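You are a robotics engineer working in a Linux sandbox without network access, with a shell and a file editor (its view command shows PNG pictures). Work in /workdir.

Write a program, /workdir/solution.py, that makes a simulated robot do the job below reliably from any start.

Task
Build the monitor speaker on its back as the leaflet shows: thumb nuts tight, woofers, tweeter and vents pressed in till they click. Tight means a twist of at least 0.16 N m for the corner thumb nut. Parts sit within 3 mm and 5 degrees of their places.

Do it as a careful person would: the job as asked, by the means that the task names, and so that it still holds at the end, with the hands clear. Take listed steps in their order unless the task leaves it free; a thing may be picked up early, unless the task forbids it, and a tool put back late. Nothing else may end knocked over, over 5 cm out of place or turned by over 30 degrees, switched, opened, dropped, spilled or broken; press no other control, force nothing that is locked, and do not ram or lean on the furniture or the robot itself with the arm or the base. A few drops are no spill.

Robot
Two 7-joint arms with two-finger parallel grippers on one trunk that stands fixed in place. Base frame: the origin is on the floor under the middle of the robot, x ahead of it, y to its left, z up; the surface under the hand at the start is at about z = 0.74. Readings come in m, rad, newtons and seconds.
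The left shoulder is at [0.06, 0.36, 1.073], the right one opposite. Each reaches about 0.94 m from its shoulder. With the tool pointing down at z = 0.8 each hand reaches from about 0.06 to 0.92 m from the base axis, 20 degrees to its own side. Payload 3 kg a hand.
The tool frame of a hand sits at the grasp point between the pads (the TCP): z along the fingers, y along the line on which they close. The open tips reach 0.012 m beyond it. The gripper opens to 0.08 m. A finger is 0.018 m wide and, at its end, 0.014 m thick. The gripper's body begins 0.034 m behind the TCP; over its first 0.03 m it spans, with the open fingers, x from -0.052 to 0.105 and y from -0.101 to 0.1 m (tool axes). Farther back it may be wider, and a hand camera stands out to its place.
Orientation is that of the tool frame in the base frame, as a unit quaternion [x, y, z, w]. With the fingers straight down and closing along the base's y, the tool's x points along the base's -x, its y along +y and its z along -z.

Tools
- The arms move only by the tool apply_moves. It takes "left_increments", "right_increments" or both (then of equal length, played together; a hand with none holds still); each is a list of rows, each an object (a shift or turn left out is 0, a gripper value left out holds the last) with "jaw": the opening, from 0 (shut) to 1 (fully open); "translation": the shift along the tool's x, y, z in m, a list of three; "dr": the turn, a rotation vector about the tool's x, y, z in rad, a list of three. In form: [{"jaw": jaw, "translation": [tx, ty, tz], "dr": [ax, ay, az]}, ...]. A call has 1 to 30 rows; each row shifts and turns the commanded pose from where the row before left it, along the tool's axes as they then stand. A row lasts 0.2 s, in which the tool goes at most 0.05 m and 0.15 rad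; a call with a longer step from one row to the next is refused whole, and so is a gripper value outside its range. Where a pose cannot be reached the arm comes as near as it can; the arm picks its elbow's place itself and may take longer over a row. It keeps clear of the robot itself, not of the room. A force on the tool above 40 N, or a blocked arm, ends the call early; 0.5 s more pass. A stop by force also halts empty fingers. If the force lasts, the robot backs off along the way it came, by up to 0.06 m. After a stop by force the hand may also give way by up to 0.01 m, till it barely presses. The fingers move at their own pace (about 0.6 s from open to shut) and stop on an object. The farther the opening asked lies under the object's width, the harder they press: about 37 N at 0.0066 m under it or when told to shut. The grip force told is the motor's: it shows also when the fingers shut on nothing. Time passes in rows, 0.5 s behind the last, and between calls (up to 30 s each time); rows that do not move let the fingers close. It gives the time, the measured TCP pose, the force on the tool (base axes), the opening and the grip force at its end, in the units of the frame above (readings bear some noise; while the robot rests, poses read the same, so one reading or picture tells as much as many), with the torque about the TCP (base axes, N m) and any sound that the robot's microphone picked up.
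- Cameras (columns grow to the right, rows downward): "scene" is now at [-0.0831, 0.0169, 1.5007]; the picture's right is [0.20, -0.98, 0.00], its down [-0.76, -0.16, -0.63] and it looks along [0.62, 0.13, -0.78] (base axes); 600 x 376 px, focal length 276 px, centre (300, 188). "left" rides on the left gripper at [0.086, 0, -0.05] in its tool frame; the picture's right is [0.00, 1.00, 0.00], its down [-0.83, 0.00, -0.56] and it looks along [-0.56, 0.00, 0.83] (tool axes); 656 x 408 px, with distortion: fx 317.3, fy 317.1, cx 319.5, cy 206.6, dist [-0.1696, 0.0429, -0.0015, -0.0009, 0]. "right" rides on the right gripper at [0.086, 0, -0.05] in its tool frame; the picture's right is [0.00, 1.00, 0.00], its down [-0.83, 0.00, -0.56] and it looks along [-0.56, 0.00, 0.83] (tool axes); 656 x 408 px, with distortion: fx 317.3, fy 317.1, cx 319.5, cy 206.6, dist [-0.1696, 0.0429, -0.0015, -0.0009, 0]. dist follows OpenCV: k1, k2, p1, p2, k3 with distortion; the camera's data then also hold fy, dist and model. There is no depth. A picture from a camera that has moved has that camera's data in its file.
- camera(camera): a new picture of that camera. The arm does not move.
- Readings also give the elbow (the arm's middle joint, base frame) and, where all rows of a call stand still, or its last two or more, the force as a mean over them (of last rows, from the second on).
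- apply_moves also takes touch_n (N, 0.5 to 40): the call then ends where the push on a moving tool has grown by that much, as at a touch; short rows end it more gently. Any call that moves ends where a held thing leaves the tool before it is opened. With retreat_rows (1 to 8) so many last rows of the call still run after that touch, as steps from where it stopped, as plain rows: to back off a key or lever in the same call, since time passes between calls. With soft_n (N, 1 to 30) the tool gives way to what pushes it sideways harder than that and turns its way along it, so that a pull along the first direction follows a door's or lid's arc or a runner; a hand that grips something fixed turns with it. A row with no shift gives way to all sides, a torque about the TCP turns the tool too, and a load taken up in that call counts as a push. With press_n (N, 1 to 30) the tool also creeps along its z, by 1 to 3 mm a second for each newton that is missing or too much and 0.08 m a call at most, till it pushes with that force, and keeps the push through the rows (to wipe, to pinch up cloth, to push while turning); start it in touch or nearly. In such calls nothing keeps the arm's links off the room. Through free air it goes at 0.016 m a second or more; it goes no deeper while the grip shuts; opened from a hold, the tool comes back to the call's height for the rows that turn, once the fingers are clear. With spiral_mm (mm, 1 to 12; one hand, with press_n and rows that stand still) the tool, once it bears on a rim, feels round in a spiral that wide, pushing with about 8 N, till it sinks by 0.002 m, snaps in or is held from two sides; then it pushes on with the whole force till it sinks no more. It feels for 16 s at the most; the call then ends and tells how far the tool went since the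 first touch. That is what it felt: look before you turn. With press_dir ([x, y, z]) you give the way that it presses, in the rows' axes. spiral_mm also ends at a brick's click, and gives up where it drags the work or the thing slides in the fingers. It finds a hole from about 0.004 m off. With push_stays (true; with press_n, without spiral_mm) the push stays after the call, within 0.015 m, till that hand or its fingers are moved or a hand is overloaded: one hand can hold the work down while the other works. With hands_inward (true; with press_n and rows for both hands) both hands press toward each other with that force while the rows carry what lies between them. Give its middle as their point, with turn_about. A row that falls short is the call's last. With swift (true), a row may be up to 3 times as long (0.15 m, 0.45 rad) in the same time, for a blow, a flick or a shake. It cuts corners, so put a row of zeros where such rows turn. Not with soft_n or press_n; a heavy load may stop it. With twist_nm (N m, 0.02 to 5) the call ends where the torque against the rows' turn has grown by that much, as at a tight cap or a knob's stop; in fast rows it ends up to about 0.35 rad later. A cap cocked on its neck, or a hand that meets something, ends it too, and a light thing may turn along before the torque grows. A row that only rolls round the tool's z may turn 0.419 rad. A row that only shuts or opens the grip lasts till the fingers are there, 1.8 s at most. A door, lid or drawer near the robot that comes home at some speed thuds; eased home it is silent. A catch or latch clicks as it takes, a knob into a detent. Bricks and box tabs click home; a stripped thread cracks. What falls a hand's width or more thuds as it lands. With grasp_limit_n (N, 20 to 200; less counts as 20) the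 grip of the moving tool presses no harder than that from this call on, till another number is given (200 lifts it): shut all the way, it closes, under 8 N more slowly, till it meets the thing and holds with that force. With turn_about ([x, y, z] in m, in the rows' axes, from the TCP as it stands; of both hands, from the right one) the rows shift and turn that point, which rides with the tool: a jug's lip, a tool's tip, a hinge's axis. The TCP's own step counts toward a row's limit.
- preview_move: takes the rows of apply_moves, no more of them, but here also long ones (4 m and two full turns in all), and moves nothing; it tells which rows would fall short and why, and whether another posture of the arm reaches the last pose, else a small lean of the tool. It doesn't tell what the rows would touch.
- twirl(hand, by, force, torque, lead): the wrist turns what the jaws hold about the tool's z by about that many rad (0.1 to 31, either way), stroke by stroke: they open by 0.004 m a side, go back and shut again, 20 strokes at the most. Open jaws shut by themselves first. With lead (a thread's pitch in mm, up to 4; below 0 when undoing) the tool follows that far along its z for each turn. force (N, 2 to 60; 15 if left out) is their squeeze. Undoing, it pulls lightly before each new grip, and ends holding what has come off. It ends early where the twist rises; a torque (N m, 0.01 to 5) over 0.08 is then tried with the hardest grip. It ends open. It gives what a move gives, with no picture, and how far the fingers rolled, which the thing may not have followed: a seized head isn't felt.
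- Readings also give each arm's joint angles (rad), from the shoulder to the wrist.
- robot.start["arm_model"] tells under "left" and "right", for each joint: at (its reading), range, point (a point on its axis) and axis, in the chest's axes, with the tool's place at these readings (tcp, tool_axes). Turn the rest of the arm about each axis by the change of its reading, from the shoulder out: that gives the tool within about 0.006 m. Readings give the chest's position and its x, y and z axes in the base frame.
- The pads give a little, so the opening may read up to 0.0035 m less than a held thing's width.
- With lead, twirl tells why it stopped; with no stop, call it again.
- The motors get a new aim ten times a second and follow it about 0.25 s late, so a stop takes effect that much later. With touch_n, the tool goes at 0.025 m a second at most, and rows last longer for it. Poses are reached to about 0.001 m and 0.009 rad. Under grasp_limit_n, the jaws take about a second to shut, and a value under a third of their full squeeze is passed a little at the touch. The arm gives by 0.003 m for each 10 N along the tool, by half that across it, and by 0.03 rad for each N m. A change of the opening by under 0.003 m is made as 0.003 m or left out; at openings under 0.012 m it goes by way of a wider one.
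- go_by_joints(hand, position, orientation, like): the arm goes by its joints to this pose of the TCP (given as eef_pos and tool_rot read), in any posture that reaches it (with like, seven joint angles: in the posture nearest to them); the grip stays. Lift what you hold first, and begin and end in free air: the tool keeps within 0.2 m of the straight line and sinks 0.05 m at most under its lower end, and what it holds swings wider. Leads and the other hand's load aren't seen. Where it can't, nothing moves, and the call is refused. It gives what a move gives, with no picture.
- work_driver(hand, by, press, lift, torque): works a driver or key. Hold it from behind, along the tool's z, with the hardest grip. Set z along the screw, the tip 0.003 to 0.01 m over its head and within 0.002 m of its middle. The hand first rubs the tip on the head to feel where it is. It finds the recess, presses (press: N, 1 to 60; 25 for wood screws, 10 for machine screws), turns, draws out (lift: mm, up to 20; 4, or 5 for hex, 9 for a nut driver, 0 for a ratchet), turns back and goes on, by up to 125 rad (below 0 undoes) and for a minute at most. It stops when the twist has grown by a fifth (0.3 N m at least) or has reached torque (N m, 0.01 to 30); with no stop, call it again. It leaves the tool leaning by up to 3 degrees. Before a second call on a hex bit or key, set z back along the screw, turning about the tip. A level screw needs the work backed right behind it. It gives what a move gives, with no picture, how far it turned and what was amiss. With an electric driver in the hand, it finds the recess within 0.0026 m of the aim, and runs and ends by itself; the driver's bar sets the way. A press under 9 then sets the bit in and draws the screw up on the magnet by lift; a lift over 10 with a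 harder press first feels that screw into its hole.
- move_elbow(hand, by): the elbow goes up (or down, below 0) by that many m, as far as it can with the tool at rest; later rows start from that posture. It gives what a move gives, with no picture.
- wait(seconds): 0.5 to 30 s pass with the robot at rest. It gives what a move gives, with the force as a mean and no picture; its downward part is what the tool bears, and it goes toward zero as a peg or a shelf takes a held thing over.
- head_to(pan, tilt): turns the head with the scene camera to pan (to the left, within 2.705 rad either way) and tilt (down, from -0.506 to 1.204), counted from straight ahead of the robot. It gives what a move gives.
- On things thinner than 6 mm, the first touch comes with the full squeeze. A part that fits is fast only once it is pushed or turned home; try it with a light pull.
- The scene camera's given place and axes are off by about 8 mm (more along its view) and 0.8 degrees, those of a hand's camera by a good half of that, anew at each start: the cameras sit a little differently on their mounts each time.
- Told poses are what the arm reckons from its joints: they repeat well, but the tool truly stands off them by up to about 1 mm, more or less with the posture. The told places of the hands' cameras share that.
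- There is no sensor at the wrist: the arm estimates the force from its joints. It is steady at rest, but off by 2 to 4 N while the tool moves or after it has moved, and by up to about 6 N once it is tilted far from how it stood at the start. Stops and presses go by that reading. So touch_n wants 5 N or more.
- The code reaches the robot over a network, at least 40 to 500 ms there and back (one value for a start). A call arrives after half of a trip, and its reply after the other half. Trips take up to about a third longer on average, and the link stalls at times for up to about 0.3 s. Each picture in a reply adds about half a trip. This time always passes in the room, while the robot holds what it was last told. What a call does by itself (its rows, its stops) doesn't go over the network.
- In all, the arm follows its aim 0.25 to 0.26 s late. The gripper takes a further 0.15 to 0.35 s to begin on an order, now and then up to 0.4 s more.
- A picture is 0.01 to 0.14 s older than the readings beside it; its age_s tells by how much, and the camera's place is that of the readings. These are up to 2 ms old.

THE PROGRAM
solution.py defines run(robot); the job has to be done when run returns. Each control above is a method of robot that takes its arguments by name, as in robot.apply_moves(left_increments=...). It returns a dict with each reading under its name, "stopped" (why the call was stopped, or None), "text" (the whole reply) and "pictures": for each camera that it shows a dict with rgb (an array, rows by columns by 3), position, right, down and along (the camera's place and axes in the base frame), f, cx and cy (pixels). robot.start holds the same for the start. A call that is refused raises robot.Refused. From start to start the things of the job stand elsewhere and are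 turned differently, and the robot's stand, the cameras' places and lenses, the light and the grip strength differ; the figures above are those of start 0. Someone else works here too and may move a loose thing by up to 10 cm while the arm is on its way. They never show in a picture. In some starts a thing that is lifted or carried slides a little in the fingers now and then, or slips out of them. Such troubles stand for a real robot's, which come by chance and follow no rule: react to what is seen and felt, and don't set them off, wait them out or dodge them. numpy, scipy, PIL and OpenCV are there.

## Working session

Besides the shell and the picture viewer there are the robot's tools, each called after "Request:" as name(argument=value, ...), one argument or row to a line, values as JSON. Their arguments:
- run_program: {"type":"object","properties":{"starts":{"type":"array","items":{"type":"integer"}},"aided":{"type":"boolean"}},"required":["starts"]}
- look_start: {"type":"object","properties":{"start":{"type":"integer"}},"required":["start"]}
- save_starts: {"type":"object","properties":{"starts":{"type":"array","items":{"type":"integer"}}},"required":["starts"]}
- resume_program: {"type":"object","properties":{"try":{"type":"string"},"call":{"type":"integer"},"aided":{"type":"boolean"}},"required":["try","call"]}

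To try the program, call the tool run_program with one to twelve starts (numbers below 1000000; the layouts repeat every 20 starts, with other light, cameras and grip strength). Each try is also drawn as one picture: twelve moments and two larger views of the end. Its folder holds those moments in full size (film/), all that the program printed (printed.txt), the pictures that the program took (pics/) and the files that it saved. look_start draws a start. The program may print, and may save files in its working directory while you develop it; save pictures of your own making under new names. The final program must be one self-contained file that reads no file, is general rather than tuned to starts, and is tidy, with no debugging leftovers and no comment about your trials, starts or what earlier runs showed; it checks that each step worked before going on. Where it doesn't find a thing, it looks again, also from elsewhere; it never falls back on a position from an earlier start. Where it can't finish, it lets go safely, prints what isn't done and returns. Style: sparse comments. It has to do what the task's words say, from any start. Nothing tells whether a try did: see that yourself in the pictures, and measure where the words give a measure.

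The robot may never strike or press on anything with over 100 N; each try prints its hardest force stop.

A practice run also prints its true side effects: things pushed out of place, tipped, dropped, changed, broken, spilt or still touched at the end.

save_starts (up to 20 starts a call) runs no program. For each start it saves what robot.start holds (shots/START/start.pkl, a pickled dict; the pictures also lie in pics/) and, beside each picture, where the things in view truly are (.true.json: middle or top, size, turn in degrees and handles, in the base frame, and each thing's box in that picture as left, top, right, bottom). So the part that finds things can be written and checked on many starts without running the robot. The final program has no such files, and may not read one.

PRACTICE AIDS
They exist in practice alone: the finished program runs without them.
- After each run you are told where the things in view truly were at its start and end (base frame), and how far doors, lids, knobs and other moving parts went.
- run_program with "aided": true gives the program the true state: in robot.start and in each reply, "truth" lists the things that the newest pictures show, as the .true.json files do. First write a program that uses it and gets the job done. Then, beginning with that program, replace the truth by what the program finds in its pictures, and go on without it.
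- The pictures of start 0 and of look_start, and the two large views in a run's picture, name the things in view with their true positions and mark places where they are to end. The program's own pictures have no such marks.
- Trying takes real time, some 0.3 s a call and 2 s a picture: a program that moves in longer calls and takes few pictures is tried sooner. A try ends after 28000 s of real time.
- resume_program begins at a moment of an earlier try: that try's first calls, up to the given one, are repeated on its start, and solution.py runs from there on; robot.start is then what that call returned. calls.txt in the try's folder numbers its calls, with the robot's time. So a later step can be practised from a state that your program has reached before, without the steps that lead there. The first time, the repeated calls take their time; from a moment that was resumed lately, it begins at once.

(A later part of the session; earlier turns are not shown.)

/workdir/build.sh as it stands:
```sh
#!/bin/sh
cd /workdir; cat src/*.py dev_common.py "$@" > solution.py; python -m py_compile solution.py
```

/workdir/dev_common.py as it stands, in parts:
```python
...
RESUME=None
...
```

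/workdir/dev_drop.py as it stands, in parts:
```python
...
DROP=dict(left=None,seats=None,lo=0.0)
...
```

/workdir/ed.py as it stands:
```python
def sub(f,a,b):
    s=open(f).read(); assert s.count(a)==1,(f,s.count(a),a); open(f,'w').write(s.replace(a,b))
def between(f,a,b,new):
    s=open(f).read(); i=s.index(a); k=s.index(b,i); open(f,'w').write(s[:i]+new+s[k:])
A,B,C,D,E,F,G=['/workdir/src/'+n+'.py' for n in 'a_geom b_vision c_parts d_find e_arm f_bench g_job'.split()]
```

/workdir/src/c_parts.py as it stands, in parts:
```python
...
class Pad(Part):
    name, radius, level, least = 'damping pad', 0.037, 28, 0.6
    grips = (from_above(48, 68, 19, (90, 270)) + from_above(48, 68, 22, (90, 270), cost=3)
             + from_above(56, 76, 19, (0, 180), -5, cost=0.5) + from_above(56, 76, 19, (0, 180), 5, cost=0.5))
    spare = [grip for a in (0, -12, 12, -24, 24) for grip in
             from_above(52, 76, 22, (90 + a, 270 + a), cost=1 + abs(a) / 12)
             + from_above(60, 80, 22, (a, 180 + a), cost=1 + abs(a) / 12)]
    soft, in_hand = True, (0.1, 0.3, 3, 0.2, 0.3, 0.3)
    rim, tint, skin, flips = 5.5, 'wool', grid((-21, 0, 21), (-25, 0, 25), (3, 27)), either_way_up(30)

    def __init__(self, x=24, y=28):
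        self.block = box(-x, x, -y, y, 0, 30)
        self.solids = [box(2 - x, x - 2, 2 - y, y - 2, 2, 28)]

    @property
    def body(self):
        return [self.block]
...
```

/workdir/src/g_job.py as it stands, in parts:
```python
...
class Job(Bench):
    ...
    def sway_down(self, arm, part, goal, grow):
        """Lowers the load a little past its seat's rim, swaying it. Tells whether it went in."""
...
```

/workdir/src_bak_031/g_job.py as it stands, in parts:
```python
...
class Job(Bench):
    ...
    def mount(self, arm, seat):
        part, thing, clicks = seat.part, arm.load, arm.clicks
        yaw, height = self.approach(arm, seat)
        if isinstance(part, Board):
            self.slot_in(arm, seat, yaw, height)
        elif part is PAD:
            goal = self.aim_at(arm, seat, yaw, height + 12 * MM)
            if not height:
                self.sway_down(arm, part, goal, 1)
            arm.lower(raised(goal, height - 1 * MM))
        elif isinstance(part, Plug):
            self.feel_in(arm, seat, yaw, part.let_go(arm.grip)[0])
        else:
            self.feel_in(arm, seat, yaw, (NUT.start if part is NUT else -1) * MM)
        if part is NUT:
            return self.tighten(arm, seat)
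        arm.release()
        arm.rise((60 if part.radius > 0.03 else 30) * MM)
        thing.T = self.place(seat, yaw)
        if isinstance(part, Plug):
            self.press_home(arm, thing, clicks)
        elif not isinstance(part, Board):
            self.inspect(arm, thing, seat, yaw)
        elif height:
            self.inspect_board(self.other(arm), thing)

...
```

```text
truly, at the end (base frame, m): speaker frame middle [0.604, 0.088, 0.792], turned -7.0 degrees; crossover board middle [0.603, 0.089, 0.764], turned 173.0 degrees; damping pad middle [0.56, -0.02, 0.755], turned 60.0 degrees; damping pad middle [0.4, 0.261, 0.755], turned 34.0 degrees; long side board middle [0.576, 0.295, 0.783], turned -100.0 degrees; long side board middle [0.62, 0.287, 0.783], turned -100.0 degrees; short side board middle [0.541, 0.36, 0.783], turned -100.0 degrees; short side board middle [0.521, 0.246, 0.783], turned -100.0 degrees; front baffle middle [0.4, 0.087, 0.758], turned -90.0 degrees; corner thumb nut middle [0.42, -0.413, 0.747], turned -5.0 degrees; corner thumb nut middle [0.399, -0.195, 0.747], turned -99.0 degrees; corner thumb nut middle [0.349, -0.214, 0.747], turned 138.0 degrees; corner thumb nut middle [0.584, -0.133, 0.747], turned -96.0 degrees; tweeter middle [0.509, -0.151, 0.752], turned 101.0 degrees; bass vent middle [0.427, -0.254, 0.751], turned -129.0 degrees; bass vent middle [0.351, -0.349, 0.751], turned 66.0 degrees
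     ~~~~~~^^^
  File "solution.py", line 1776, in build
    self.fill(seat)
    ~~~~~~~~~^^^^^^
  File "solution.py", line 2390, in g
    r=f(s,*a,**k)
  File "solution.py", line 1786, in fill
    self.mount(arm, seat)
    ~~~~~~~~~~^^^^^^^^^^^
  File "solution.py", line 2054, in mount
    self.sway_down(arm, part, goal, 1.2)
    ~~~~~~~~~~~~~~^^^^^^^^^^^^^^^^^^^^^^
  File "solution.py", line 2390, in g
    r=f(s,*a,**k)
  File "solution.py", line 2104, in sway_down
    offsets = swaying(part.sway, 24, grow)
                      ^^^^^^^^^
AttributeError: 'Pad' object has no attribute 'sway'

stopped: 'Pad' object has no attribute 'sway'
not done: a damping pad is not fitted; a damping pad is not fitted; a long side board is not fitted; a long side board is not fitted; a short side board is not fitted; a short side board is not fitted; a front baffle is not fitted; a thumb nut is not fitted; a thumb nut is not fitted; a thumb nut is not fitted; a thumb nut is not fitted; a tweeter is not fitted; a bass vent is not fitted; a bass vent is not fitted; a woofer is not fitted; a woofer is not fitted

start 152: the program ran to its end; ended at 185 s after 97 calls; force stops 0; side effects: none; picture: runs/045_start152/film.png
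truly, at the start (base frame, m): speaker frame middle [0.604, 0.042, 0.792], turned -84.0 degrees; crossover board middle [0.355, -0.215, 0.75], turned -57.0 degrees; damping pad middle [0.451, 0.359, 0.755], turned -15.0 degrees; damping pad middle [0.354, 0.28, 0.755], turned 158.0 degrees; long side board middle [0.588, 0.306, 0.783], turned -86.0 degrees; long side board middle [0.632, 0.309, 0.783], turned -86.0 degrees; short side board middle [0.538, 0.36, 0.783], turned -86.0 degrees; short side board middle [0.547, 0.244, 0.783], turned -86.0 degrees; front baffle middle [0.404, 0.05, 0.758], turned -69.0 degrees; corner thumb nut middle [0.386, -0.378, 0.747], turned -23.0 degrees; corner thumb nut middle [0.434, -0.324, 0.747], turned -34.0 degrees; corner thumb nut middle [0.606, -0.345, 0.747], turned 70.0 degrees; corner thumb nut middle [0.57, -0.184, 0.747], turned 85.0 degrees; tweeter middle [0.42, -0.118, 0.752], turned -177.0 degrees; bass vent middle [0.727, -0.117, 0.751], turned -88.0 degrees; bass vent middle [0.502, -0.174, 0.751], turned 135.0 degrees
truly, at the end (base frame, m): speaker frame middle [0.604, 0.042, 0.792], turned -84.0 degrees; crossover board middle [0.604, 0.041, 0.764], turned -84.0 degrees; damping pad middle [0.62, -0.141, 0.755], turned -91.0 degrees; damping pad middle [0.354, 0.28, 0.755], turned 158.0 degrees; long side board middle [0.588, 0.306, 0.783], turned -86.0 degrees; long side board middle [0.632, 0.309, 0.783], turned -86.0 degrees; short side board middle [0.538, 0.36, 0.783], turned -86.0 degrees; short side board middle [0.547, 0.244, 0.783], turned -86.0 degrees; front baffle middle [0.404, 0.05, 0.758], turned -69.0 degrees; corner thumb nut middle [0.386, -0.378, 0.747], turned -23.0 degrees;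 corner thumb nut middle [0.434, -0.324, 0.747], turned -34.0 degrees; corner thumb nut middle [0.606, -0.345, 0.747], turned 70.0 degrees; corner thumb nut middle [0.57, -0.184, 0.747], turned 85.0 degrees; tweeter middle [0.42, -0.118, 0.752], turned -177.0 degrees; bass vent middle [0.727, -0.117, 0.751], turned -88.0 degrees; bass vent middle [0.502, -0.174, 0.751], turned 135.0 degrees
     ~~~~~~^^^
  File "solution.py", line 1776, in build
    self.fill(seat)
    ~~~~~~~~~^^^^^^
  File "solution.py", line 2390, in g
    r=f(s,*a,**k)
  File "solution.py", line 1786, in fill
    self.mount(arm, seat)
    ~~~~~~~~~~^^^^^^^^^^^
  File "solution.py", line 2054, in mount
    self.sway_down(arm, part, goal, 1.2)
    ~~~~~~~~~~~~~~^^^^^^^^^^^^^^^^^^^^^^
  File "solution.py", line 2390, in g
    r=f(s,*a,**k)
  File "solution.py", line 2104, in sway_down
    offsets = swaying(part.sway, 24, grow)
                      ^^^^^^^^^
AttributeError: 'Pad' object has no attribute 'sway'

stopped: 'Pad' object has no attribute 'sway'
not done: a damping pad is not fitted; a damping pad is not fitted; a long side board is not fitted; a long side board is not fitted; a short side board is not fitted; a short side board is not fitted; a front baffle is not fitted; a thumb nut is not fitted; a thumb nut is not fitted; a thumb nut is not fitted; a thumb nut is not fitted; a tweeter is not fitted; a bass vent is not fitted; a bass vent is not fitted; a woofer is not fitted; a woofer is not fitted

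start 153: the program ran to its end; ended at 214 s after 110 calls; force stops 0; side effects: none; picture: runs/045_start153/film.png
truly, at the start (base frame, m): speaker frame middle [0.573, 0.096, 0.792], turned -89.0 degrees; crossover board middle [0.384, -0.067, 0.75], turned 144.0 degrees; damping pad middle [0.416, 0.363, 0.755], turned -66.0 degrees; damping pad middle [0.688, 0.252, 0.755], turned 17.0 degrees; long side board middle [0.566, 0.341, 0.783], turned -87.0 degrees; long side board middle [0.611, 0.343, 0.783], turned -87.0 degrees; short side board middle [0.518, 0.396, 0.783], turned -87.0 degrees; short side board middle [0.524, 0.28, 0.783], turned -87.0 degrees; front baffle middle [0.383, 0.12, 0.758], turned -95.0 degrees; corner thumb nut middle [0.435, -0.212, 0.747], turned -128.0 degrees; corner thumb nut middle [0.566, -0.051, 0.747], turned -159.0 degrees; corner thumb nut middle [0.365, -0.179, 0.747], turned 109.0 degrees; corner thumb nut middle [0.701, -0.209, 0.747], turned -155.0 degrees; tweeter middle [0.614, -0.136, 0.752], turned -35.0 degrees; bass vent middle [0.681, 0.052, 0.751], turned 136.0 degrees; bass vent middle [0.349, -0.289, 0.751], turned 66.0 degrees
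truly, at the end (base frame, m): speaker frame middle [0.573, 0.096, 0.792], turned -89.0 degrees; crossover board middle [0.573, 0.096, 0.764], turned 90.0 degrees; damping pad middle [0.5, -0.08, 0.755], turned 180.0 degrees; damping pad middle [0.688, 0.252, 0.755], turned 17.0 degrees; long side board middle [0.566, 0.341, 0.783], turned -87.0 degrees; long side board middle [0.611, 0.343, 0.783], turned -87.0 degrees; short side board middle [0.518, 0.396, 0.783], turned -87.0 degrees; short side board middle [0.524, 0.28, 0.783], turned -87.0 degrees; front baffle middle [0.383, 0.12, 0.758], turned -95.0 degrees; corner thumb nut middle [0.435, -0.212, 0.747], turned -128.0 degrees; corner thumb nut middle [0.566, -0.051, 0.747], turned -159.0 degrees; corner thumb nut middle [0.365, -0.179, 0.747], turned 109.0 degrees; corner thumb nut middle [0.701, -0.209, 0.747], turned -155.0 degrees; tweeter middle [0.614, -0.136, 0.752], turned -35.0 degrees; bass vent middle [0.681, 0.052, 0.751], turned 136.0 degrees; bass vent middle [0.349, -0.289, 0.751], turned 66.0 degrees
     ~~~~~~^^^
  File "solution.py", line 1776, in build
    self.fill(seat)
    ~~~~~~~~~^^^^^^
  File "solution.py", line 2390, in g
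    r=f(s,*a,**k)
  File "solution.py", line 1786, in fill
    self.mount(arm, seat)
    ~~~~~~~~~~^^^^^^^^^^^
  File "solution.py", line 2054, in mount
    self.sway_down(arm, part, goal, 1.2)
    ~~~~~~~~~~~~~~^^^^^^^^^^^^^^^^^^^^^^
  File "solution.py", line 2390, in g
    r=f(s,*a,**k)
  File "solution.py", line 2104, in sway_down
    offsets = swaying(part.sway, 24, grow)
                      ^^^^^^^^^
AttributeError: 'Pad' object has no attribute 'sway'

stopped: 'Pad' object has no attribute 'sway'
not done: a damping pad is not fitted; a damping pad is not fitted; a long side board is not fitted; a long side board is not fitted; a short side board is not fitted; a short side board is not fitted; a front baffle is not fitted; a thumb nut is not fitted; a thumb nut is not fitted; a thumb nut is not fitted; a thumb nut is not fitted; a tweeter is not fitted; a bass vent is not fitted; a bass vent is not fitted; a woofer is not fitted; a woofer is not fitted

start 154: the program ran to its end; ended at 199 s after 100 calls; force stops 0; side effects: none; picture: runs/045_start154/film.png
truly, at the start (base frame, m): speaker frame middle [0.573, 0.15, 0.792], turned -16.0 degrees; crossover board middle [0.416, -0.309, 0.75], turned 174.0 degrees; damping pad middle [0.39, 0.472, 0.755], turned 65.0 degrees; damping pad middle [0.439, 0.36, 0.755], turned -90.0 degrees; long side board middle [0.575, 0.363, 0.783], turned -94.0 degrees; long side board middle [0.62, 0.361, 0.783], turned -94.0 degrees; short side board middle [0.534, 0.424, 0.783], turned -94.0 degrees; short side board middle [0.526, 0.308, 0.783], turned -94.0 degrees; front baffle middle [0.357, 0.13, 0.758], turned -90.0 degrees; corner thumb nut middle [0.449, 0.007, 0.747], turned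 31.0 degrees; corner thumb nut middle [0.37, -0.021, 0.747], turned -63.0 degrees; corner thumb nut middle [0.477, -0.067, 0.747], turned -48.0 degrees; corner thumb nut middle [0.547, -0.138, 0.747], turned -174.0 degrees; tweeter middle [0.656, -0.102, 0.752], turned 35.0 degrees; bass vent middle [0.302, -0.115, 0.751], turned -117.0 degrees; bass vent middle [0.371, -0.119, 0.751], turned -175.0 degrees
truly, at the end (base frame, m): speaker frame middle [0.573, 0.15, 0.792], turned -16.0 degrees; crossover board middle [0.573, 0.15, 0.764], turned -16.0 degrees; damping pad middle [0.599, 0.019, 0.755], turned 0.0 degrees; damping pad middle [0.439, 0.36, 0.755], turned -90.0 degrees; long side board middle [0.575, 0.363, 0.783], turned -94.0 degrees; long side board middle [0.62, 0.361, 0.783], turned -94.0 degrees; short side board middle [0.534, 0.424, 0.783], turned -94.0 degrees; short side board middle [0.526, 0.308, 0.783], turned -94.0 degrees; front baffle middle [0.357, 0.13, 0.758], turned -90.0 degrees; corner thumb nut middle [0.449, 0.007, 0.747], turned 31.0 degrees; corner thumb nut middle [0.37, -0.021, 0.747], turned -63.0 degrees; corner thumb nut middle [0.477, -0.067, 0.747], turned -48.0 degrees; corner thumb nut middle [0.547, -0.138, 0.747], turned -174.0 degrees; tweeter middle [0.656, -0.102, 0.752], turned 35.0 degrees; bass vent middle [0.302, -0.115, 0.751], turned -117.0 degrees; bass vent middle [0.371, -0.119, 0.751], turned -175.0 degrees
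     ~~~~~~^^^
  File "solution.py", line 1776, in build
    self.fill(seat)
    ~~~~~~~~~^^^^^^
  File "solution.py", line 2390, in g
    r=f(s,*a,**k)
  File "solution.py", line 1786, in fill
    self.mount(arm, seat)
    ~~~~~~~~~~^^^^^^^^^^^
  File "solution.py", line 2054, in mount
    self.sway_down(arm, part, goal, 1.2)
    ~~~~~~~~~~~~~~^^^^^^^^^^^^^^^^^^^^^^
  File "solution.py", line 2390, in g
    r=f(s,*a,**k)
  File "solution.py", line 2104, in sway_down
    offsets = swaying(part.sway, 24, grow)
                      ^^^^^^^^^
AttributeError: 'Pad' object has no attribute 'sway'

stopped: 'Pad' object has no attribute 'sway'
not done: a damping pad is not fitted; a damping pad is not fitted; a long side board is not fitted; a long side board is not fitted; a short side board is not fitted; a short side board is not fitted; a front baffle is not fitted; a thumb nut is not fitted; a thumb nut is not fitted; a thumb nut is not fitted; a thumb nut is not fitted; a tweeter is not fitted; a bass vent is not fitted; a bass vent is not fitted; a woofer is not fitted; a woofer is not fitted

start 157: the program ran to its end; ended at 185 s after 94 calls; force stops 0; side effects: none; picture: runs/045_start157/film.png
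truly, at the start (base frame, m): speaker frame middle [0.598, 0.111, 0.792], turned -90.0 degrees; crossover board middle [0.443, -0.06, 0.75], turned 106.0 degrees; damping pad middle [0.501, 0.429, 0.755], turned -9.0 degrees; damping pad middle [0.475, 0.327, 0.755], turned 62.0 degrees; long side board middle [0.643, 0.386, 0.783], turned -112.0 degrees; long side board middle [0.685, 0.369, 0.783], turned -112.0 degrees; short side board middle [0.623, 0.457, 0.783], turned -112.0 degrees; short side board middle [0.58, 0.349, 0.783], turned -112.0 degrees; front baffle middle [0.446, 0.147, 0.758], turned -97.0 degrees; corner thumb nut middle [0.511, -0.179, 0.747], turned 38.0 degrees; corner thumb nut middle [0.492, -0.233, 0.747], turned 77.0 degrees; corner thumb nut middle [0.551, -0.061, 0.747], turned -158.0 degrees; corner thumb nut middle [0.413, -0.195, 0.747], turned -66.0 degrees; tweeter middle [0.727, 0.066, 0.752], turned -110.0 degrees; bass vent middle [0.379, -0.133, 0.751], turned -155.0 degrees; bass vent middle [0.567, -0.271, 0.751], turned -158.0 degrees
truly, at the end (base frame, m): speaker frame middle [0.598, 0.111, 0.792], turned -90.0 degrees; crossover board middle [0.599, 0.11, 0.764], turned 89.0 degrees; damping pad middle [0.501, 0.429, 0.755], turned -9.0 degrees; damping pad middle [0.62, -0.059, 0.755], turned 1.0 degrees; long side board middle [0.643, 0.386, 0.783], turned -112.0 degrees; long side board middle [0.685, 0.369, 0.783], turned -112.0 degrees; short side board middle [0.623, 0.457, 0.783], turned -112.0 degrees; short side board middle [0.58, 0.349, 0.783], turned -112.0 degrees; front baffle middle [0.446, 0.147, 0.758], turned -97.0 degrees; corner thumb nut middle [0.511, -0.179, 0.747], turned 38.0 degrees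; corner thumb nut middle [0.492, -0.233, 0.747], turned 77.0 degrees; corner thumb nut middle [0.551, -0.061, 0.747], turned -158.0 degrees; corner thumb nut middle [0.413, -0.195, 0.747], turned -66.0 degrees; tweeter middle [0.727, 0.066, 0.752], turned -110.0 degrees; bass vent middle [0.379, -0.133, 0.751], turned -155.0 degrees; bass vent middle [0.567, -0.271, 0.751], turned -158.0 degrees
     ~~~~~~^^^
  File "solution.py", line 1776, in build
    self.fill(seat)
    ~~~~~~~~~^^^^^^
  File "solution.py", line 2390, in g
    r=f(s,*a,**k)
  File "solution.py", line 1786, in fill
    self.mount(arm, seat)
    ~~~~~~~~~~^^^^^^^^^^^
  File "solution.py", line 2054, in mount
    self.sway_down(arm, part, goal, 1.2)
    ~~~~~~~~~~~~~~^^^^^^^^^^^^^^^^^^^^^^
  File "solution.py", line 2390, in g
    r=f(s,*a,**k)
  File "solution.py", line 2104, in sway_down
    offsets = swaying(part.sway, 24, grow)
                      ^^^^^^^^^
AttributeError: 'Pad' object has no attribute 'sway'

stopped: 'Pad' object has no attribute 'sway'
not done: a damping pad is not fitted; a damping pad is not fitted; a long side board is not fitted; a long side board is not fitted; a short side board is not fitted; a short side board is not fitted; a front baffle is not fitted; a thumb nut is not fitted; a thumb nut is not fitted; a thumb nut is not fitted; a thumb nut is not fitted; a tweeter is not fitted; a bass vent is not fitted; a bass vent is not fitted; a woofer is not fitted; a woofer is not fitted

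start 160: the program ran to its end; ended at 198 s after 95 calls; force stops 0; side effects: none; picture: runs/045_start160/film.png
truly, at the start (base frame, m): speaker frame middle [0.597, 0.145, 0.792], turned -88.0 degrees; crossover board middle [0.411, -0.139, 0.75], turned -90.0 degrees; damping pad middle [0.418, 0.45, 0.755], turned -132.0 degrees; damping pad middle [0.455, 0.349, 0.755], turned -44.0 degrees; long side board middle [0.612, 0.385, 0.783], turned -90.0 degrees; long side board middle [0.657, 0.385, 0.783], turned -90.0 degrees; short side board middle [0.567, 0.443, 0.783], turned -90.0 degrees; short side board middle [0.567, 0.327, 0.783], turned -90.0 degrees; front baffle middle [0.457, 0.13, 0.758], turned -90.0 degrees; corner thumb nut middle [0.552, -0.277, 0.747], turned 38.0 degrees; corner thumb nut middle [0.451, -0.292, 0.747], turned 34.0 degrees; corner thumb nut middle [0.367, 0.045, 0.747], turned 25.0 degrees; corner thumb nut middle [0.43, -0.037, 0.747], turned -29.0 degrees; tweeter middle [0.738, 0.262, 0.752], turned 12.0 degrees; bass vent middle [0.599, -0.017, 0.751], turned -67.0 degrees; bass vent middle [0.622, -0.183, 0.751], turned 139.0 degrees
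truly, at the end (base frame, m): speaker frame middle [0.597, 0.145, 0.792], turned -87.0 degrees; crossover board middle [0.597, 0.144, 0.764], turned -87.0 degrees; damping pad middle [0.418, 0.45, 0.755], turned -132.0 degrees; damping pad middle [0.52, -0.041, 0.755], turned -90.0 degrees; long side board middle [0.612, 0.385, 0.783], turned -90.0 degrees; long side board middle [0.657, 0.385, 0.783], turned -90.0 degrees; short side board middle [0.567, 0.443, 0.783], turned -90.0 degrees; short side board middle [0.567, 0.327, 0.783], turned -90.0 degrees; front baffle middle [0.457, 0.13, 0.758], turned -90.0 degrees; corner thumb nut middle [0.552, -0.277, 0.747], turned 38.0 degrees; corner thumb nut middle [0.451, -0.292, 0.747], turned 34.0 degrees; corner thumb nut middle [0.367, 0.045, 0.747], turned 25.0 degrees; corner thumb nut middle [0.43, -0.037, 0.747], turned -29.0 degrees; tweeter middle [0.738, 0.262, 0.752], turned 12.0 degrees; bass vent middle [0.599, -0.017, 0.751], turned -67.0 degrees; bass vent middle [0.622, -0.183, 0.751], turned 139.0 degrees
     ~~~~~~^^^
  File "solution.py", line 1776, in build
    self.fill(seat)
    ~~~~~~~~~^^^^^^
  File "solution.py", line 2390, in g
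    r=f(s,*a,**k)
  File "solution.py", line 1786, in fill
    self.mount(arm, seat)
    ~~~~~~~~~~^^^^^^^^^^^
  File "solution.py", line 2054, in mount
    self.sway_down(arm, part, goal, 1.2)
    ~~~~~~~~~~~~~~^^^^^^^^^^^^^^^^^^^^^^
  File "solution.py", line 2390, in g
    r=f(s,*a,**k)
  File "solution.py", line 2104, in sway_down
    offsets = swaying(part.sway, 24, grow)
                      ^^^^^^^^^
AttributeError: 'Pad' object has no attribute 'sway'

stopped: 'Pad' object has no attribute 'sway'
not done: a damping pad is not fitted; a damping pad is not fitted; a long side board is not fitted; a long side board is not fitted; a short side board is not fitted; a short side board is not fitted; a front baffle is not fitted; a thumb nut is not fitted; a thumb nut is not fitted; a thumb nut is not fitted; a thumb nut is not fitted; a tweeter is not fitted; a bass vent is not fitted; a bass vent is not fitted; a woofer is not fitted; a woofer is not fitted

start 161: the program ran to its end; ended at 233 s after 102 calls; force stops 0; side effects: none; picture: runs/045_start161/film.png
truly, at the start (base frame, m): speaker frame middle [0.623, 0.115, 0.792], turned -92.0 degrees; crossover board middle [0.49, -0.041, 0.75], turned -168.0 degrees; damping pad middle [0.409, 0.465, 0.755], turned -172.0 degrees; damping pad middle [0.414, 0.367, 0.755], turned -94.0 degrees; long side board middle [0.568, 0.387, 0.783], turned -66.0 degrees; long side board middle [0.609, 0.406, 0.783], turned -66.0 degrees; short side board middle [0.503, 0.423, 0.783], turned -66.0 degrees; short side board middle [0.55, 0.316, 0.783], turned -66.0 degrees; front baffle middle [0.457, 0.13, 0.758], turned -90.0 degrees; corner thumb nut middle [0.412, -0.183, 0.747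], turned -137.0 degrees; corner thumb nut middle [0.45, -0.295, 0.747], turned -77.0 degrees; corner thumb nut middle [0.384, -0.118, 0.747], turned -84.0 degrees; corner thumb nut middle [0.452, -0.114, 0.747], turned 20.0 degrees; tweeter middle [0.736, -0.181, 0.752], turned 55.0 degrees; bass vent middle [0.663, -0.229, 0.751], turned -112.0 degrees; bass vent middle [0.567, -0.237, 0.751], turned -135.0 degrees
truly, at the end (base frame, m): speaker frame middle [0.623, 0.115, 0.792], turned -92.0 degrees; crossover board middle [0.624, 0.115, 0.764], turned 88.0 degrees; damping pad middle [0.601, -0.059, 0.755], turned -121.0 degrees; damping pad middle [0.414, 0.367, 0.755], turned -94.0 degrees; long side board middle [0.568, 0.387, 0.783], turned -66.0 degrees; long side board middle [0.609, 0.406, 0.783], turned -66.0 degrees; short side board middle [0.503, 0.423, 0.783], turned -66.0 degrees; short side board middle [0.55, 0.316, 0.783], turned -66.0 degrees; front baffle middle [0.457, 0.13, 0.758], turned -90.0 degrees; corner thumb nut middle [0.412, -0.183, 0.747], turned -137.0 degrees; corner thumb nut middle [0.45, -0.295, 0.747], turned -77.0 degrees; corner thumb nut middle [0.384, -0.118, 0.747], turned -84.0 degrees; corner thumb nut middle [0.452, -0.114, 0.747], turned 20.0 degrees; tweeter middle [0.736, -0.181, 0.752], turned 55.0 degrees; bass vent middle [0.663, -0.229, 0.751], turned -112.0 degrees; bass vent middle [0.567, -0.237, 0.751], turned -135.0 degrees
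     ~~~~~~^^^
  File "solution.py", line 1776, in build
    self.fill(seat)
    ~~~~~~~~~^^^^^^
  File "solution.py", line 2390, in g
    r=f(s,*a,**k)
  File "solution.py", line 1786, in fill
    self.mount(arm, seat)
    ~~~~~~~~~~^^^^^^^^^^^
  File "solution.py", line 2054, in mount
    self.sway_down(arm, part, goal, 1.2)
    ~~~~~~~~~~~~~~^^^^^^^^^^^^^^^^^^^^^^
  File "solution.py", line 2390, in g
    r=f(s,*a,**k)
  File "solution.py", line 2104, in sway_down
    offsets = swaying(part.sway, 24, grow)
                      ^^^^^^^^^
AttributeError: 'Pad' object has no attribute 'sway'

stopped: 'Pad' object has no attribute 'sway'
not done: a damping pad is not fitted; a damping pad is not fitted; a long side board is not fitted; a long side board is not fitted; a short side board is not fitted; a short side board is not fitted; a front baffle is not fitted; a thumb nut is not fitted; a thumb nut is not fitted; a thumb nut is not fitted; a thumb nut is not fitted; a tweeter is not fitted; a bass vent is not fitted; a bass vent is not fitted; a woofer is not fitted; a woofer is not fitted

start 162: the program ran to its end; ended at 236 s after 105 calls; force stops 0; side effects: none; picture: runs/045_start162/film.png
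truly, at the start (base frame, m): speaker frame middle [0.499, 0.034, 0.792], turned -87.0 degrees; crossover board middle [0.314, -0.159, 0.75], turned -129.0 degrees; damping pad middle [0.599, 0.217, 0.755], turned -27.0 degrees; damping pad middle [0.342, 0.288, 0.755], turned 168.0 degrees; long side board middle [0.467, 0.303, 0.783], turned -89.0 degrees; long side board middle [0.512, 0.304, 0.783], turned -89.0 degrees; short side board middle [0.42, 0.36, 0.783], turned -89.0 degrees; short side board middle [0.423, 0.244, 0.783], turned -89.0 degrees; front baffle middle [0.344, 0.029, 0.758], turned -94.0 degrees; corner thumb nut middle [0.631, -0.189, 0.747], turned -1.0 degrees; corner thumb nut middle [0.358, -0.286, 0.747], turned -24.0 degrees; corner thumb nut middle [0.659, -0.239, 0.747], turned 93.0 degrees; corner thumb nut middle [0.54, -0.383, 0.747], turned -94.0 degrees; tweeter middle [0.482, -0.166, 0.752], turned -150.0 degrees; bass vent middle [0.412, -0.149, 0.751], turned 145.0 degrees; bass vent middle [0.481, -0.367, 0.751], turned -114.0 degrees
truly, at the end (base frame, m): speaker frame middle [0.499, 0.034, 0.792], turned -87.0 degrees; crossover board middle [0.499, 0.033, 0.764], turned -87.0 degrees; damping pad middle [0.56, -0.141, 0.755], turned -60.0 degrees; damping pad middle [0.342, 0.288, 0.755], turned 168.0 degrees; long side board middle [0.467, 0.303, 0.783], turned -89.0 degrees; long side board middle [0.512, 0.304, 0.783], turned -89.0 degrees; short side board middle [0.42, 0.36, 0.783], turned -89.0 degrees; short side board middle [0.423, 0.244, 0.783], turned -89.0 degrees; front baffle middle [0.344, 0.029, 0.758], turned -94.0 degrees; corner thumb nut middle [0.631, -0.189, 0.747], turned -1.0 degrees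; corner thumb nut middle [0.358, -0.286, 0.747], turned -24.0 degrees; corner thumb nut middle [0.659, -0.239, 0.747], turned 93.0 degrees; corner thumb nut middle [0.54, -0.383, 0.747], turned -94.0 degrees; tweeter middle [0.482, -0.166, 0.752], turned -150.0 degrees; bass vent middle [0.412, -0.149, 0.751], turned 145.0 degrees; bass vent middle [0.481, -0.367, 0.751], turned -114.0 degrees
     ~~~~~~^^^
  File "solution.py", line 1776, in build
    self.fill(seat)
    ~~~~~~~~~^^^^^^
  File "solution.py", line 2390, in g
    r=f(s,*a,**k)
  File "solution.py", line 1786, in fill
    self.mount(arm, seat)
    ~~~~~~~~~~^^^^^^^^^^^
  File "solution.py", line 2054, in mount
    self.sway_down(arm, part, goal, 1.2)
    ~~~~~~~~~~~~~~^^^^^^^^^^^^^^^^^^^^^^
  File "solution.py", line 2390, in g
    r=f(s,*a,**k)
  File "solution.py", line 2104, in sway_down
    offsets = swaying(part.sway, 24, grow)
                      ^^^^^^^^^
AttributeError: 'Pad' object has no attribute 'sway'

stopped: 'Pad' object has no attribute 'sway'
not done: a damping pad is not fitted; a damping pad is not fitted; a long side board is not fitted; a long side board is not fitted; a short side board is not fitted; a short side board is not fitted; a front baffle is not fitted; a thumb nut is not fitted; a thumb nut is not fitted; a thumb nut is not fitted; a thumb nut is not fitted; a tweeter is not fitted; a bass vent is not fitted; a bass vent is not fitted; a woofer is not fitted; a woofer is not fitted

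start 176: the program ran to its end; ended at 247 s after 100 calls; force stops 0; side effects: none; picture: runs/045_start176/film.png
truly, at the start (base frame, m): speaker frame middle [0.56, -0.026, 0.792], turned -162.0 degrees; crossover board middle [0.459, -0.438, 0.75], turned -178.0 degrees; damping pad middle [0.348, 0.223, 0.755], turned -128.0 degrees; damping pad middle [0.666, 0.187, 0.755], turned 44.0 degrees; long side board middle [0.518, 0.254, 0.783], turned -86.0 degrees; long side board middle [0.563, 0.257, 0.783], turned -86.0 degrees; short side board middle [0.469, 0.309, 0.783], turned -86.0 degrees; short side board middle [0.478, 0.193, 0.783], turned -86.0 degrees; front baffle middle [0.337, -0.044, 0.758], turned -86.0 degrees; corner thumb nut middle [0.476, -0.168, 0.747], turned -66.0 degrees; corner thumb nut middle [0.319, -0.316, 0.747], turned -98.0 degrees; corner thumb nut middle [0.397, -0.282, 0.747], turned -64.0 degrees; corner thumb nut middle [0.468, -0.222, 0.747], turned 130.0 degrees; tweeter middle [0.35, -0.226, 0.752], turned 164.0 degrees; bass vent middle [0.564, -0.375, 0.751], turned -51.0 degrees; bass vent middle [0.534, -0.26, 0.751], turned -99.0 degrees
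truly, at the end (base frame, m): speaker frame middle [0.56, -0.026, 0.792], turned -162.0 degrees; crossover board middle [0.56, -0.025, 0.764], turned -161.0 degrees; damping pad middle [0.348, 0.223, 0.755], turned -128.0 degrees; damping pad middle [0.64, -0.121, 0.755], turned 0.0 degrees; long side board middle [0.518, 0.254, 0.783], turned -86.0 degrees; long side board middle [0.563, 0.257, 0.783], turned -86.0 degrees; short side board middle [0.469, 0.309, 0.783], turned -86.0 degrees; short side board middle [0.478, 0.193, 0.783], turned -86.0 degrees; front baffle middle [0.337, -0.044, 0.758], turned -86.0 degrees; corner thumb nut middle [0.476, -0.168, 0.747], turned -66.0 degrees; corner thumb nut middle [0.319, -0.316, 0.747], turned -98.0 degrees; corner thumb nut middle [0.397, -0.282, 0.747], turned -64.0 degrees; corner thumb nut middle [0.468, -0.222, 0.747], turned 130.0 degrees; tweeter middle [0.35, -0.226, 0.752], turned 164.0 degrees; bass vent middle [0.564, -0.375, 0.751], turned -51.0 degrees; bass vent middle [0.534, -0.26, 0.751], turned -99.0 degrees
     ~~~~~~^^^
  File "solution.py", line 1776, in build
    self.fill(seat)
    ~~~~~~~~~^^^^^^
  File "solution.py", line 2390, in g
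    r=f(s,*a,**k)
  File "solution.py", line 1786, in fill
    self.mount(arm, seat)
    ~~~~~~~~~~^^^^^^^^^^^
  File "solution.py", line 2054, in mount
    self.sway_down(arm, part, goal, 1.2)
    ~~~~~~~~~~~~~~^^^^^^^^^^^^^^^^^^^^^^
  File "solution.py", line 2390, in g
    r=f(s,*a,**k)
  File "solution.py", line 2104, in sway_down
    offsets = swaying(part.sway, 24, grow)
                      ^^^^^^^^^
AttributeError: 'Pad' object has no attribute 'sway'

stopped: 'Pad' object has no attribute 'sway'
not done: a damping pad is not fitted; a damping pad is not fitted; a long side board is not fitted; a long side board is not fitted; a short side board is not fitted; a short side board is not fitted; a front baffle is not fitted; a thumb nut is not fitted; a thumb nut is not fitted; a thumb nut is not fitted; a thumb nut is not fitted; a tweeter is not fitted; a bass vent is not fitted; a bass vent is not fitted; a woofer is not fitted; a woofer is not fitted
```

```bash
cd /workdir; sed -n 60,118p src/c_parts.py; cat > e1.py <<'E'
from ed import *
sub(C,"""    soft, in_hand = True, (0.1, 0.3, 3, 0.2, 0.3, 0.3)
""","""    soft, sway, in_hand = True, (1.2, 1.2, 0), (0.1, 0.3, 3, 0.2, 0.3, 0.3)
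""")
sub(G,"self.sway_down(arm, part, goal, 1.2)","self.sway_down(arm, part, goal, 1)")
E
python e1.py; grep "======" runs/042_start156/log.txt | head -4; cat > dev_r.py <<'E'
DROP.update(seats=[],last=2); RESUME=('042_start156',63)
E
./build.sh dev_drop.py dev_r.py
```

```text
    return (low <= value) & (value <= high)


class Part:
    """Sizes are in mm about the middle of the part's underside.

    Its signs pair regions, seen from above at its level, with the tints that they have or lack.
    It meets its seat when it is rim above it, and is swayed (mm, mm, degrees) to find the way in.
    Its spare grips only serve to move it out of a tight place.
    Its skin is points that show its tint from any side; turned over by a flip it is the same."""
    rest, turns, ends, least = spot(), range(0, 180, 10), (0,), 0.7
    symmetry, flips, hover, spare, tint = (0, 180), [spot()], 45, [], None
    soft, feet, slants = False, 0, (0, 15)
    in_hand = (4, 1, 4, 1, 6, 2)

    @property
    def body(self):
        return self.solids

    @cached_property
    def points(self):
        return np.vstack([solid.surface() for solid in self.body])

    def pieces(self):
        return [(solid, self.tint) for solid in self.body]

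    def as_held(self, grip, gap):
        return self

    def oriented(self, views, T, solids):
        return T

    def pinched(self, T, grip):
        """Whether the pads of a tool at T, in the part's frame, shut on its whole width."""
        x, y, z = apply(inv(T), self.points).T
        y = y[(np.abs(x) < 9 * MM) & (np.abs(y) < grip.opening / 2) & between(z, -9 * MM, 9.5 * MM)]
        return len(y) > 0 and np.ptp(y) > 0.92 * grip.width - 4 * MM

    def laid(self, grip):
        """How a hand with that grip can set the part on the level z = 0: so that it rights itself, or on its side."""
        for tip in (0, 10, -10, 20, -20, 30, -30, 90, -90, 103, -103):
            T = nudge(self.rest @ grip.T, [0, 0, 0, 0, tip * DEG, 0]) @ inv(grip.T)
            T = raised(T, -apply(T, self.points)[:, 2].min() if tip else 0)
            short = 1.5 * MM - hand_bottom(T @ grip.T, grip.opening)
            if short < (4 if abs(tip) < 90 else 16) * MM and tilt_of(T @ grip.T) < 52 * DEG:
                return raised(T, max(short, 0))

    def let_go(self, grip):
        """How far over its seat the part may be when the fingers open, the best first."""
        return [0.0]


class Round(Part):
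    turns, symmetry = [0], range(0, 360, 15)
    in_hand = (0.15, 0.5, 4, 0.3, 0.3, 0)
    sway = (1, 1, 0)


class Frame(Part):
====== 39 crossover board [0. 0.]
====== 63 damping pad [62.  0.]
====== 113 damping pad [-62.   0.]
====== 138 long side board [  0. -49.]
```

Request:
resume_program(
  try="042_start156",
  call=63,
)

```text
start 156: the program ran to its end; ended at 243 s after 54 calls; force stops 2, the hardest at 40 N; side effects: none; picture: runs/046_start156/film.png
truly, at the start (base frame, m): speaker frame middle [0.56, -0.026, 0.792], turned -162.0 degrees; crossover board middle [0.459, -0.438, 0.75], turned -178.0 degrees; damping pad middle [0.348, 0.223, 0.755], turned -128.0 degrees; damping pad middle [0.666, 0.187, 0.755], turned 44.0 degrees; long side board middle [0.518, 0.254, 0.783], turned -86.0 degrees; long side board middle [0.563, 0.257, 0.783], turned -86.0 degrees; short side board middle [0.469, 0.309, 0.783], turned -86.0 degrees; short side board middle [0.478, 0.193, 0.783], turned -86.0 degrees; front baffle middle [0.337, -0.044, 0.758], turned -86.0 degrees; corner thumb nut middle [0.476, -0.168, 0.747], turned -66.0 degrees; corner thumb nut middle [0.319, -0.316, 0.747], turned -98.0 degrees; corner thumb nut middle [0.397, -0.282, 0.747], turned -64.0 degrees; corner thumb nut middle [0.468, -0.222, 0.747], turned 130.0 degrees; tweeter middle [0.35, -0.226, 0.752], turned 164.0 degrees; bass vent middle [0.564, -0.375, 0.751], turned -51.0 degrees; bass vent middle [0.534, -0.26, 0.751], turned -99.0 degrees
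truly, at the end (base frame, m): speaker frame middle [0.56, -0.026, 0.792], turned -162.0 degrees; crossover board middle [0.56, -0.025, 0.764], turned -162.0 degrees; damping pad middle [0.502, -0.044, 0.769], turned -162.0 degrees; damping pad middle [0.619, -0.007, 0.769], turned 18.0 degrees; long side board middle [0.518, 0.254, 0.783], turned -86.0 degrees; long side board middle [0.563, 0.257, 0.783], turned -86.0 degrees; short side board middle [0.469, 0.309, 0.783], turned -86.0 degrees; short side board middle [0.478, 0.193, 0.783], turned -86.0 degrees; front baffle middle [0.337, -0.044, 0.758], turned -86.0 degrees; corner thumb nut middle [0.476, -0.168, 0.747], turned -66.0 degrees; corner thumb nut middle [0.319, -0.316, 0.747], turned -98.0 degrees; corner thumb nut middle [0.397, -0.282, 0.747], turned -64.0 degrees; corner thumb nut middle [0.468, -0.222, 0.747], turned 130.0 degrees; tweeter middle [0.35, -0.226, 0.752], turned 164.0 degrees; bass vent middle [0.564, -0.375, 0.751], turned -51.0 degrees; bass vent middle [0.534, -0.26, 0.751], turned -99.0 degrees
```

```bash
cd /workdir; cut -c1-220 runs/046_start156/log.txt
```

```text
====== 63 damping pad [62.  0.]
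-- pick left damping pad 
  #64 126s r x3  [559.9 -24.1 929.3] 17.1 [ 0. -1. -2.] g35.6 0N m0.03 J0.5,-0.3 
  #65 128s r move_elbow by=0.3 [559.9 -23.6 929.5] 17.1 [-1. -0.  0.] g35.6 0N m-0.20 J0.1,-0.1 
  #66 131s r x15  [ 299.6 -600.8 1048.1] 0.2 [-1. -1. -0.] g35.6 0N m-0.11 J-0.5,-0.4 
  #67 133s r move_elbow by=0.3 [ 300.  -600.6 1049.2] 0.2 [ 1. -0.  0.] g35.6 0N m-0.04 J-0.3,-0.2 
  #68 136s l x13  [665.2 185.4 931.2] -45.8 [-1. -0.  1.] g68.0 0N m0.02 J0.5,-0.3 
  #69 137s l move_elbow by=0.3 [664.7 186.5 930.7] -45.6 [-1. -1.  0.] g68.0 0N m-0.03 J0.3,-0.1 
  #70 143s l x3 touch=12 [665.3 186.8 805.2] -45.6 [-2. -1. -0.] g68.0 0N m0.15 J0.2,-0.2 
 loc 1 damping pad [0.39 0.32 0.  ] [ 0.    0.   -0.22] 0.94 n68
  #72 144s l x1 touch=12 [665.2 186.9 780.1] -46.2 [-3.  1. -2.] g68.0 0N m0.30 J0.2,-0.2 
  #73 145s l x1  [665.9 186.7 779.6] -46.2 [-3.  1. -2.] g68.0 0N m0.25 J0.2,-0.2 
  #74 146s l x1  [666.  187.7 779.3] -45.6 [-3.  0. -2.] g68.0 0N m0.15 J0.2,-0.2 
  #75 147s l x1  [666.1 187.7 779.4] -45.6 [-3.  0. -2.] g68.0 0N m0.16 J0.2,-0.2 
  #76 148s l x5 touch=8 [666.1 187.5 758.7] -45.6 [-1.  2. -0.] g68.0 0N m0.16 J0.2,-0.2 
  #77 152s l x6 grasp=20 [665.3 187.5 759.8] -46.1 [-2.  1.  2.] g27.4 18N m0.05 J0.2,-0.2 
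  #78 154s l x3  [665.2 187.7 789.6] -46.1 [-3.  0. -1.] g27.4 18N m-0.06 J0.2,-0.2 
-- approach left 
  #79 155s l x4  [664.8 187.5 929.3] -46.1 [-1. -0. -2.] g27.4 18N m0.08 J0.3,-0.1 
  #80 157s l x5  [620.   -6.6 929.4] -72.2 [-2. -1. -4.] g27.4 18N m0.05 J0.4,-0.2 
 held 2 damping pad [ 0.  -0.4  0.1] [-0.2  0.2  0.2] 0.97 n33
 loc 2 speaker frame [-2.18 -0.89 -0.73] [0.   0.   0.22] 0.68 n508
-- aim_at left   
  #82 163s l x4 touch=12 [617.7  -6.2 791.2] -72.2 [-1. -0. -0.] g27.4 18N m0.06 J0.3,-0.3 
 held 3 damping pad [ 0.1  0.3 -0.3] [-0.1  0.2 -0.1] 1.00 n34
 loc 3 speaker frame [0.56 0.16 0.04] [0.   0.   0.01] 0.47 n127
 loc 3 speaker frame [ 0.61 -0.12 -0.12] [ 0.    0.   -0.05] 0.53 n143
  #84 166s l x1 touch=12 [619.   -6.9 783.7] -72.0 [-1. -0. -0.] g27.4 19N m-0.07 J0.3,-0.3 
-- sway_down left   
  #85 172s l x24 touch=7 [619.1  -6.5 773.4] -72.0 [-2. -1.  3.] g27.4 19N m0.04 J0.3,-0.3 
   -> True [62.5  0.3 15.1] [ 0.1 -0.2 -0.2]
  #86 172s l x1 touch=7 [619.   -6.6 773.3] -72.0 [-3. -0.  7.] g27.4 18N m0.04 J0.3,-0.3 
  #87 174s l x1  [618.8  -6.5 773.3] -72.0 [-3. -1. -1.] g58.5 0N m0.03 J0.3,-0.3 
  #88 175s l x4  [618.3  -7.  830. ] -72.0 [-3. -2. -1.] g58.5 0N m-0.01 J0.3,-0.3 
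-- inspect left damping pad  
 loc 4 speaker frame [-0.15 -0.2  -0.01] [0.   0.   0.14] 0.58 n274
 loc 4 speaker frame [-0.14 -0.22  0.  ] [0.   0.   0.13] 0.58 n272
 loc 4 damping pad [ 0.39 -0.47  0.45] [-0.13 -0.07 -0.2 ] 1.00 n72
PRINT inspect damping pad [ 0.2 -0.6  0.4 -0.1 -0.  -0.2] 0.5 1.0 72
====== 89 damping pad [-62.   0.]
-- pick right damping pad 
  #90 179s l x3  [617.5  -6.8 927.9] -72.0 [-2.  0. -4.] g58.5 0N m0.07 J0.4,-0.2 
  #91 182s l x16  [ 298.5  599.4 1048.4] 0.0 [-2. -1. -1.] g58.5 0N m-0.05 J-0.2,-0.1 
  #92 188s r x24  [346.  222.  928.7] 142.4 [-0. -2. -1.] g67.5 0N m0.02 J0.4,-0.3 
  #93 193s r x3 touch=12 [346.4 222.6 802.8] 142.2 [-1. -1. -1.] g67.5 0N m0.16 J0.3,-0.4 
 loc 5 damping pad [1.02 0.35 0.  ] [ 0.    0.   -0.17] 0.93 n67
  #95 195s r x1 touch=12 [347.8 222.5 777.4] 142.2 [-0. -2. -1.] g67.5 0N m0.19 J0.3,-0.4 
  #96 196s r x1  [347.8 223.5 779. ] 142.2 [-0. -2. -1.] g67.5 0N m0.07 J0.3,-0.4 
  #97 197s r x1  [347.8 223.4 778.8] 142.2 [-0. -2. -1.] g67.5 0N m0.08 J0.3,-0.4 
  #98 198s r x1  [347.7 223.5 778.8] 142.2 [-1. -2. -1.] g67.5 0N m0.05 J0.3,-0.4 
  #99 199s r x5 touch=8 [348.8 223.6 759.1] 142.2 [-0. -1. -0.] g67.5 0N m0.07 J0.3,-0.4 
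  #100 204s r x6 grasp=20 [348.5 224.  759.7] 142.1 [ 0. -1.  1.] g27.7 18N m0.07 J0.3,-0.4 
  #101 205s r x3  [348.7 223.5 789.1] 142.2 [-0. -0. -1.] g27.7 17N m-0.18 J0.3,-0.4 
-- approach right 
  #102 206s r x4  [348.8 223.1 929.9] 142.1 [-2. -1. -0.] g27.7 18N m-0.06 J0.5,-0.3 
  #103 208s r x7  [501.8 -45.7 929.7] 108.1 [ 0. -2. -0.] g27.7 18N m0.02 J0.3,-0.1 
 held 6 damping pad [ 0.1 -0.6  0.9] [ 0.   0.1 -0.1] 0.72 n21
 loc 6 speaker frame [ 1.44  0.07 -0.79] [ 0.    0.   -0.26] 0.75 n516
-- aim_at right   
  #105 215s r x4 touch=12 [501.7 -45.2 792.3] 108.1 [-1. -2.  1.] g27.7 18N m0.03 J0.2,-0.2 
 held 7 damping pad [3.7 0.2 2.5] [ 0.  -5.8  0. ] 0.94 n30
 loc 7 speaker frame [-0.22  0.62  0.01] [0.   0.   0.17] 0.47 n95
 loc 7 speaker frame [-0.19  0.38  0.45] [ 0.    0.   -0.06] 0.40 n81
  #107 218s r x1 touch=12 [501.1 -41.5 787.8] 108.0 [-1. -2. -1.] g27.4 18N m0.02 J0.1,-0.3 
  #108 218s r x1  [500.1 -41.3 788.1] 108.0 [-0. -3. -1.] g27.4 18N m-0.07 J0.1,-0.3 
-- sway_down right   
  #109 220s r x24 touch=7 [501.2 -41.2 783.7] 108.2 [-16. -11.  30.] g31.4 26N m0.44 J0.1,-0.3 stopped in row 7: TOUCH
  #110 224s r x18 press=6 [503.3 -41.2 795.3] 107.8 [-1. -5.  7.] g28.6 19N m-0.25 J0.1,-0.3 stopped in row 18: the force on the tool passed its limit at 40 N (the readings are from after the stop)
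  #111 227s r x18 press=6 [502.4 -41.6 800.2] 107.9 [-4. -5.  7.] g21.8 8N m0.05 J0.1,-0.3 stopped in row 9: the force on the tool passed its limit at 40 N (the readings are from after the stop)
   -> False [-59.8  -0.8  38.1] [ 0.3 -0.7 -0.1]
  #112 227s r x6 touch=7 [501.2 -40.9 801.3] 108.3 [-5. -3.  8.] g7.3 16N m0.06 J0.1,-0.3 stopped in row 1: TOUCH
  #113 229s r x1  [501.  -41.1 801.2] 107.9 [ 2. -3. -0.] g58.5 0N m0.02 J0.1,-0.3 
  #114 231s r x4  [502.1 -41.9 859.4] 107.9 [-0. -3.  1.] g58.5 0N m-0.08 J0.2,-0.3 
-- inspect right damping pad  
 loc 8 speaker frame [0.23 0.09 0.31] [ 0.    0.   -0.07] 0.65 n345
 loc 8 damping pad [1.03 1.44 0.53] [ 0.55  0.11 -0.14] 1.00 n72
PRINT inspect damping pad [ 1.4  1.   0.5  0.6 -0.1 -0.1] 0.8 1.0 72
PRINT stopped: end of test
  #116 239s r x2  [502.1 -41.5 928.6] 107.8 [-1. -2. -0.] g58.5 0N m-0.01 J0.2,-0.2 
  #117 243s r x15  [ 297.9 -597.8 1049.7] -0.6 [-1. -2. -0.] g58.5 0N m-0.03 J-0.3,-0.2 
PRINT not done: a long side board is not fitted; a long side board is not fitted; a short side board is not fitted; a short side board is not fitted; a front baffle is not fitted; a thumb nut is not fitted; a thumb nut i
real 117
```

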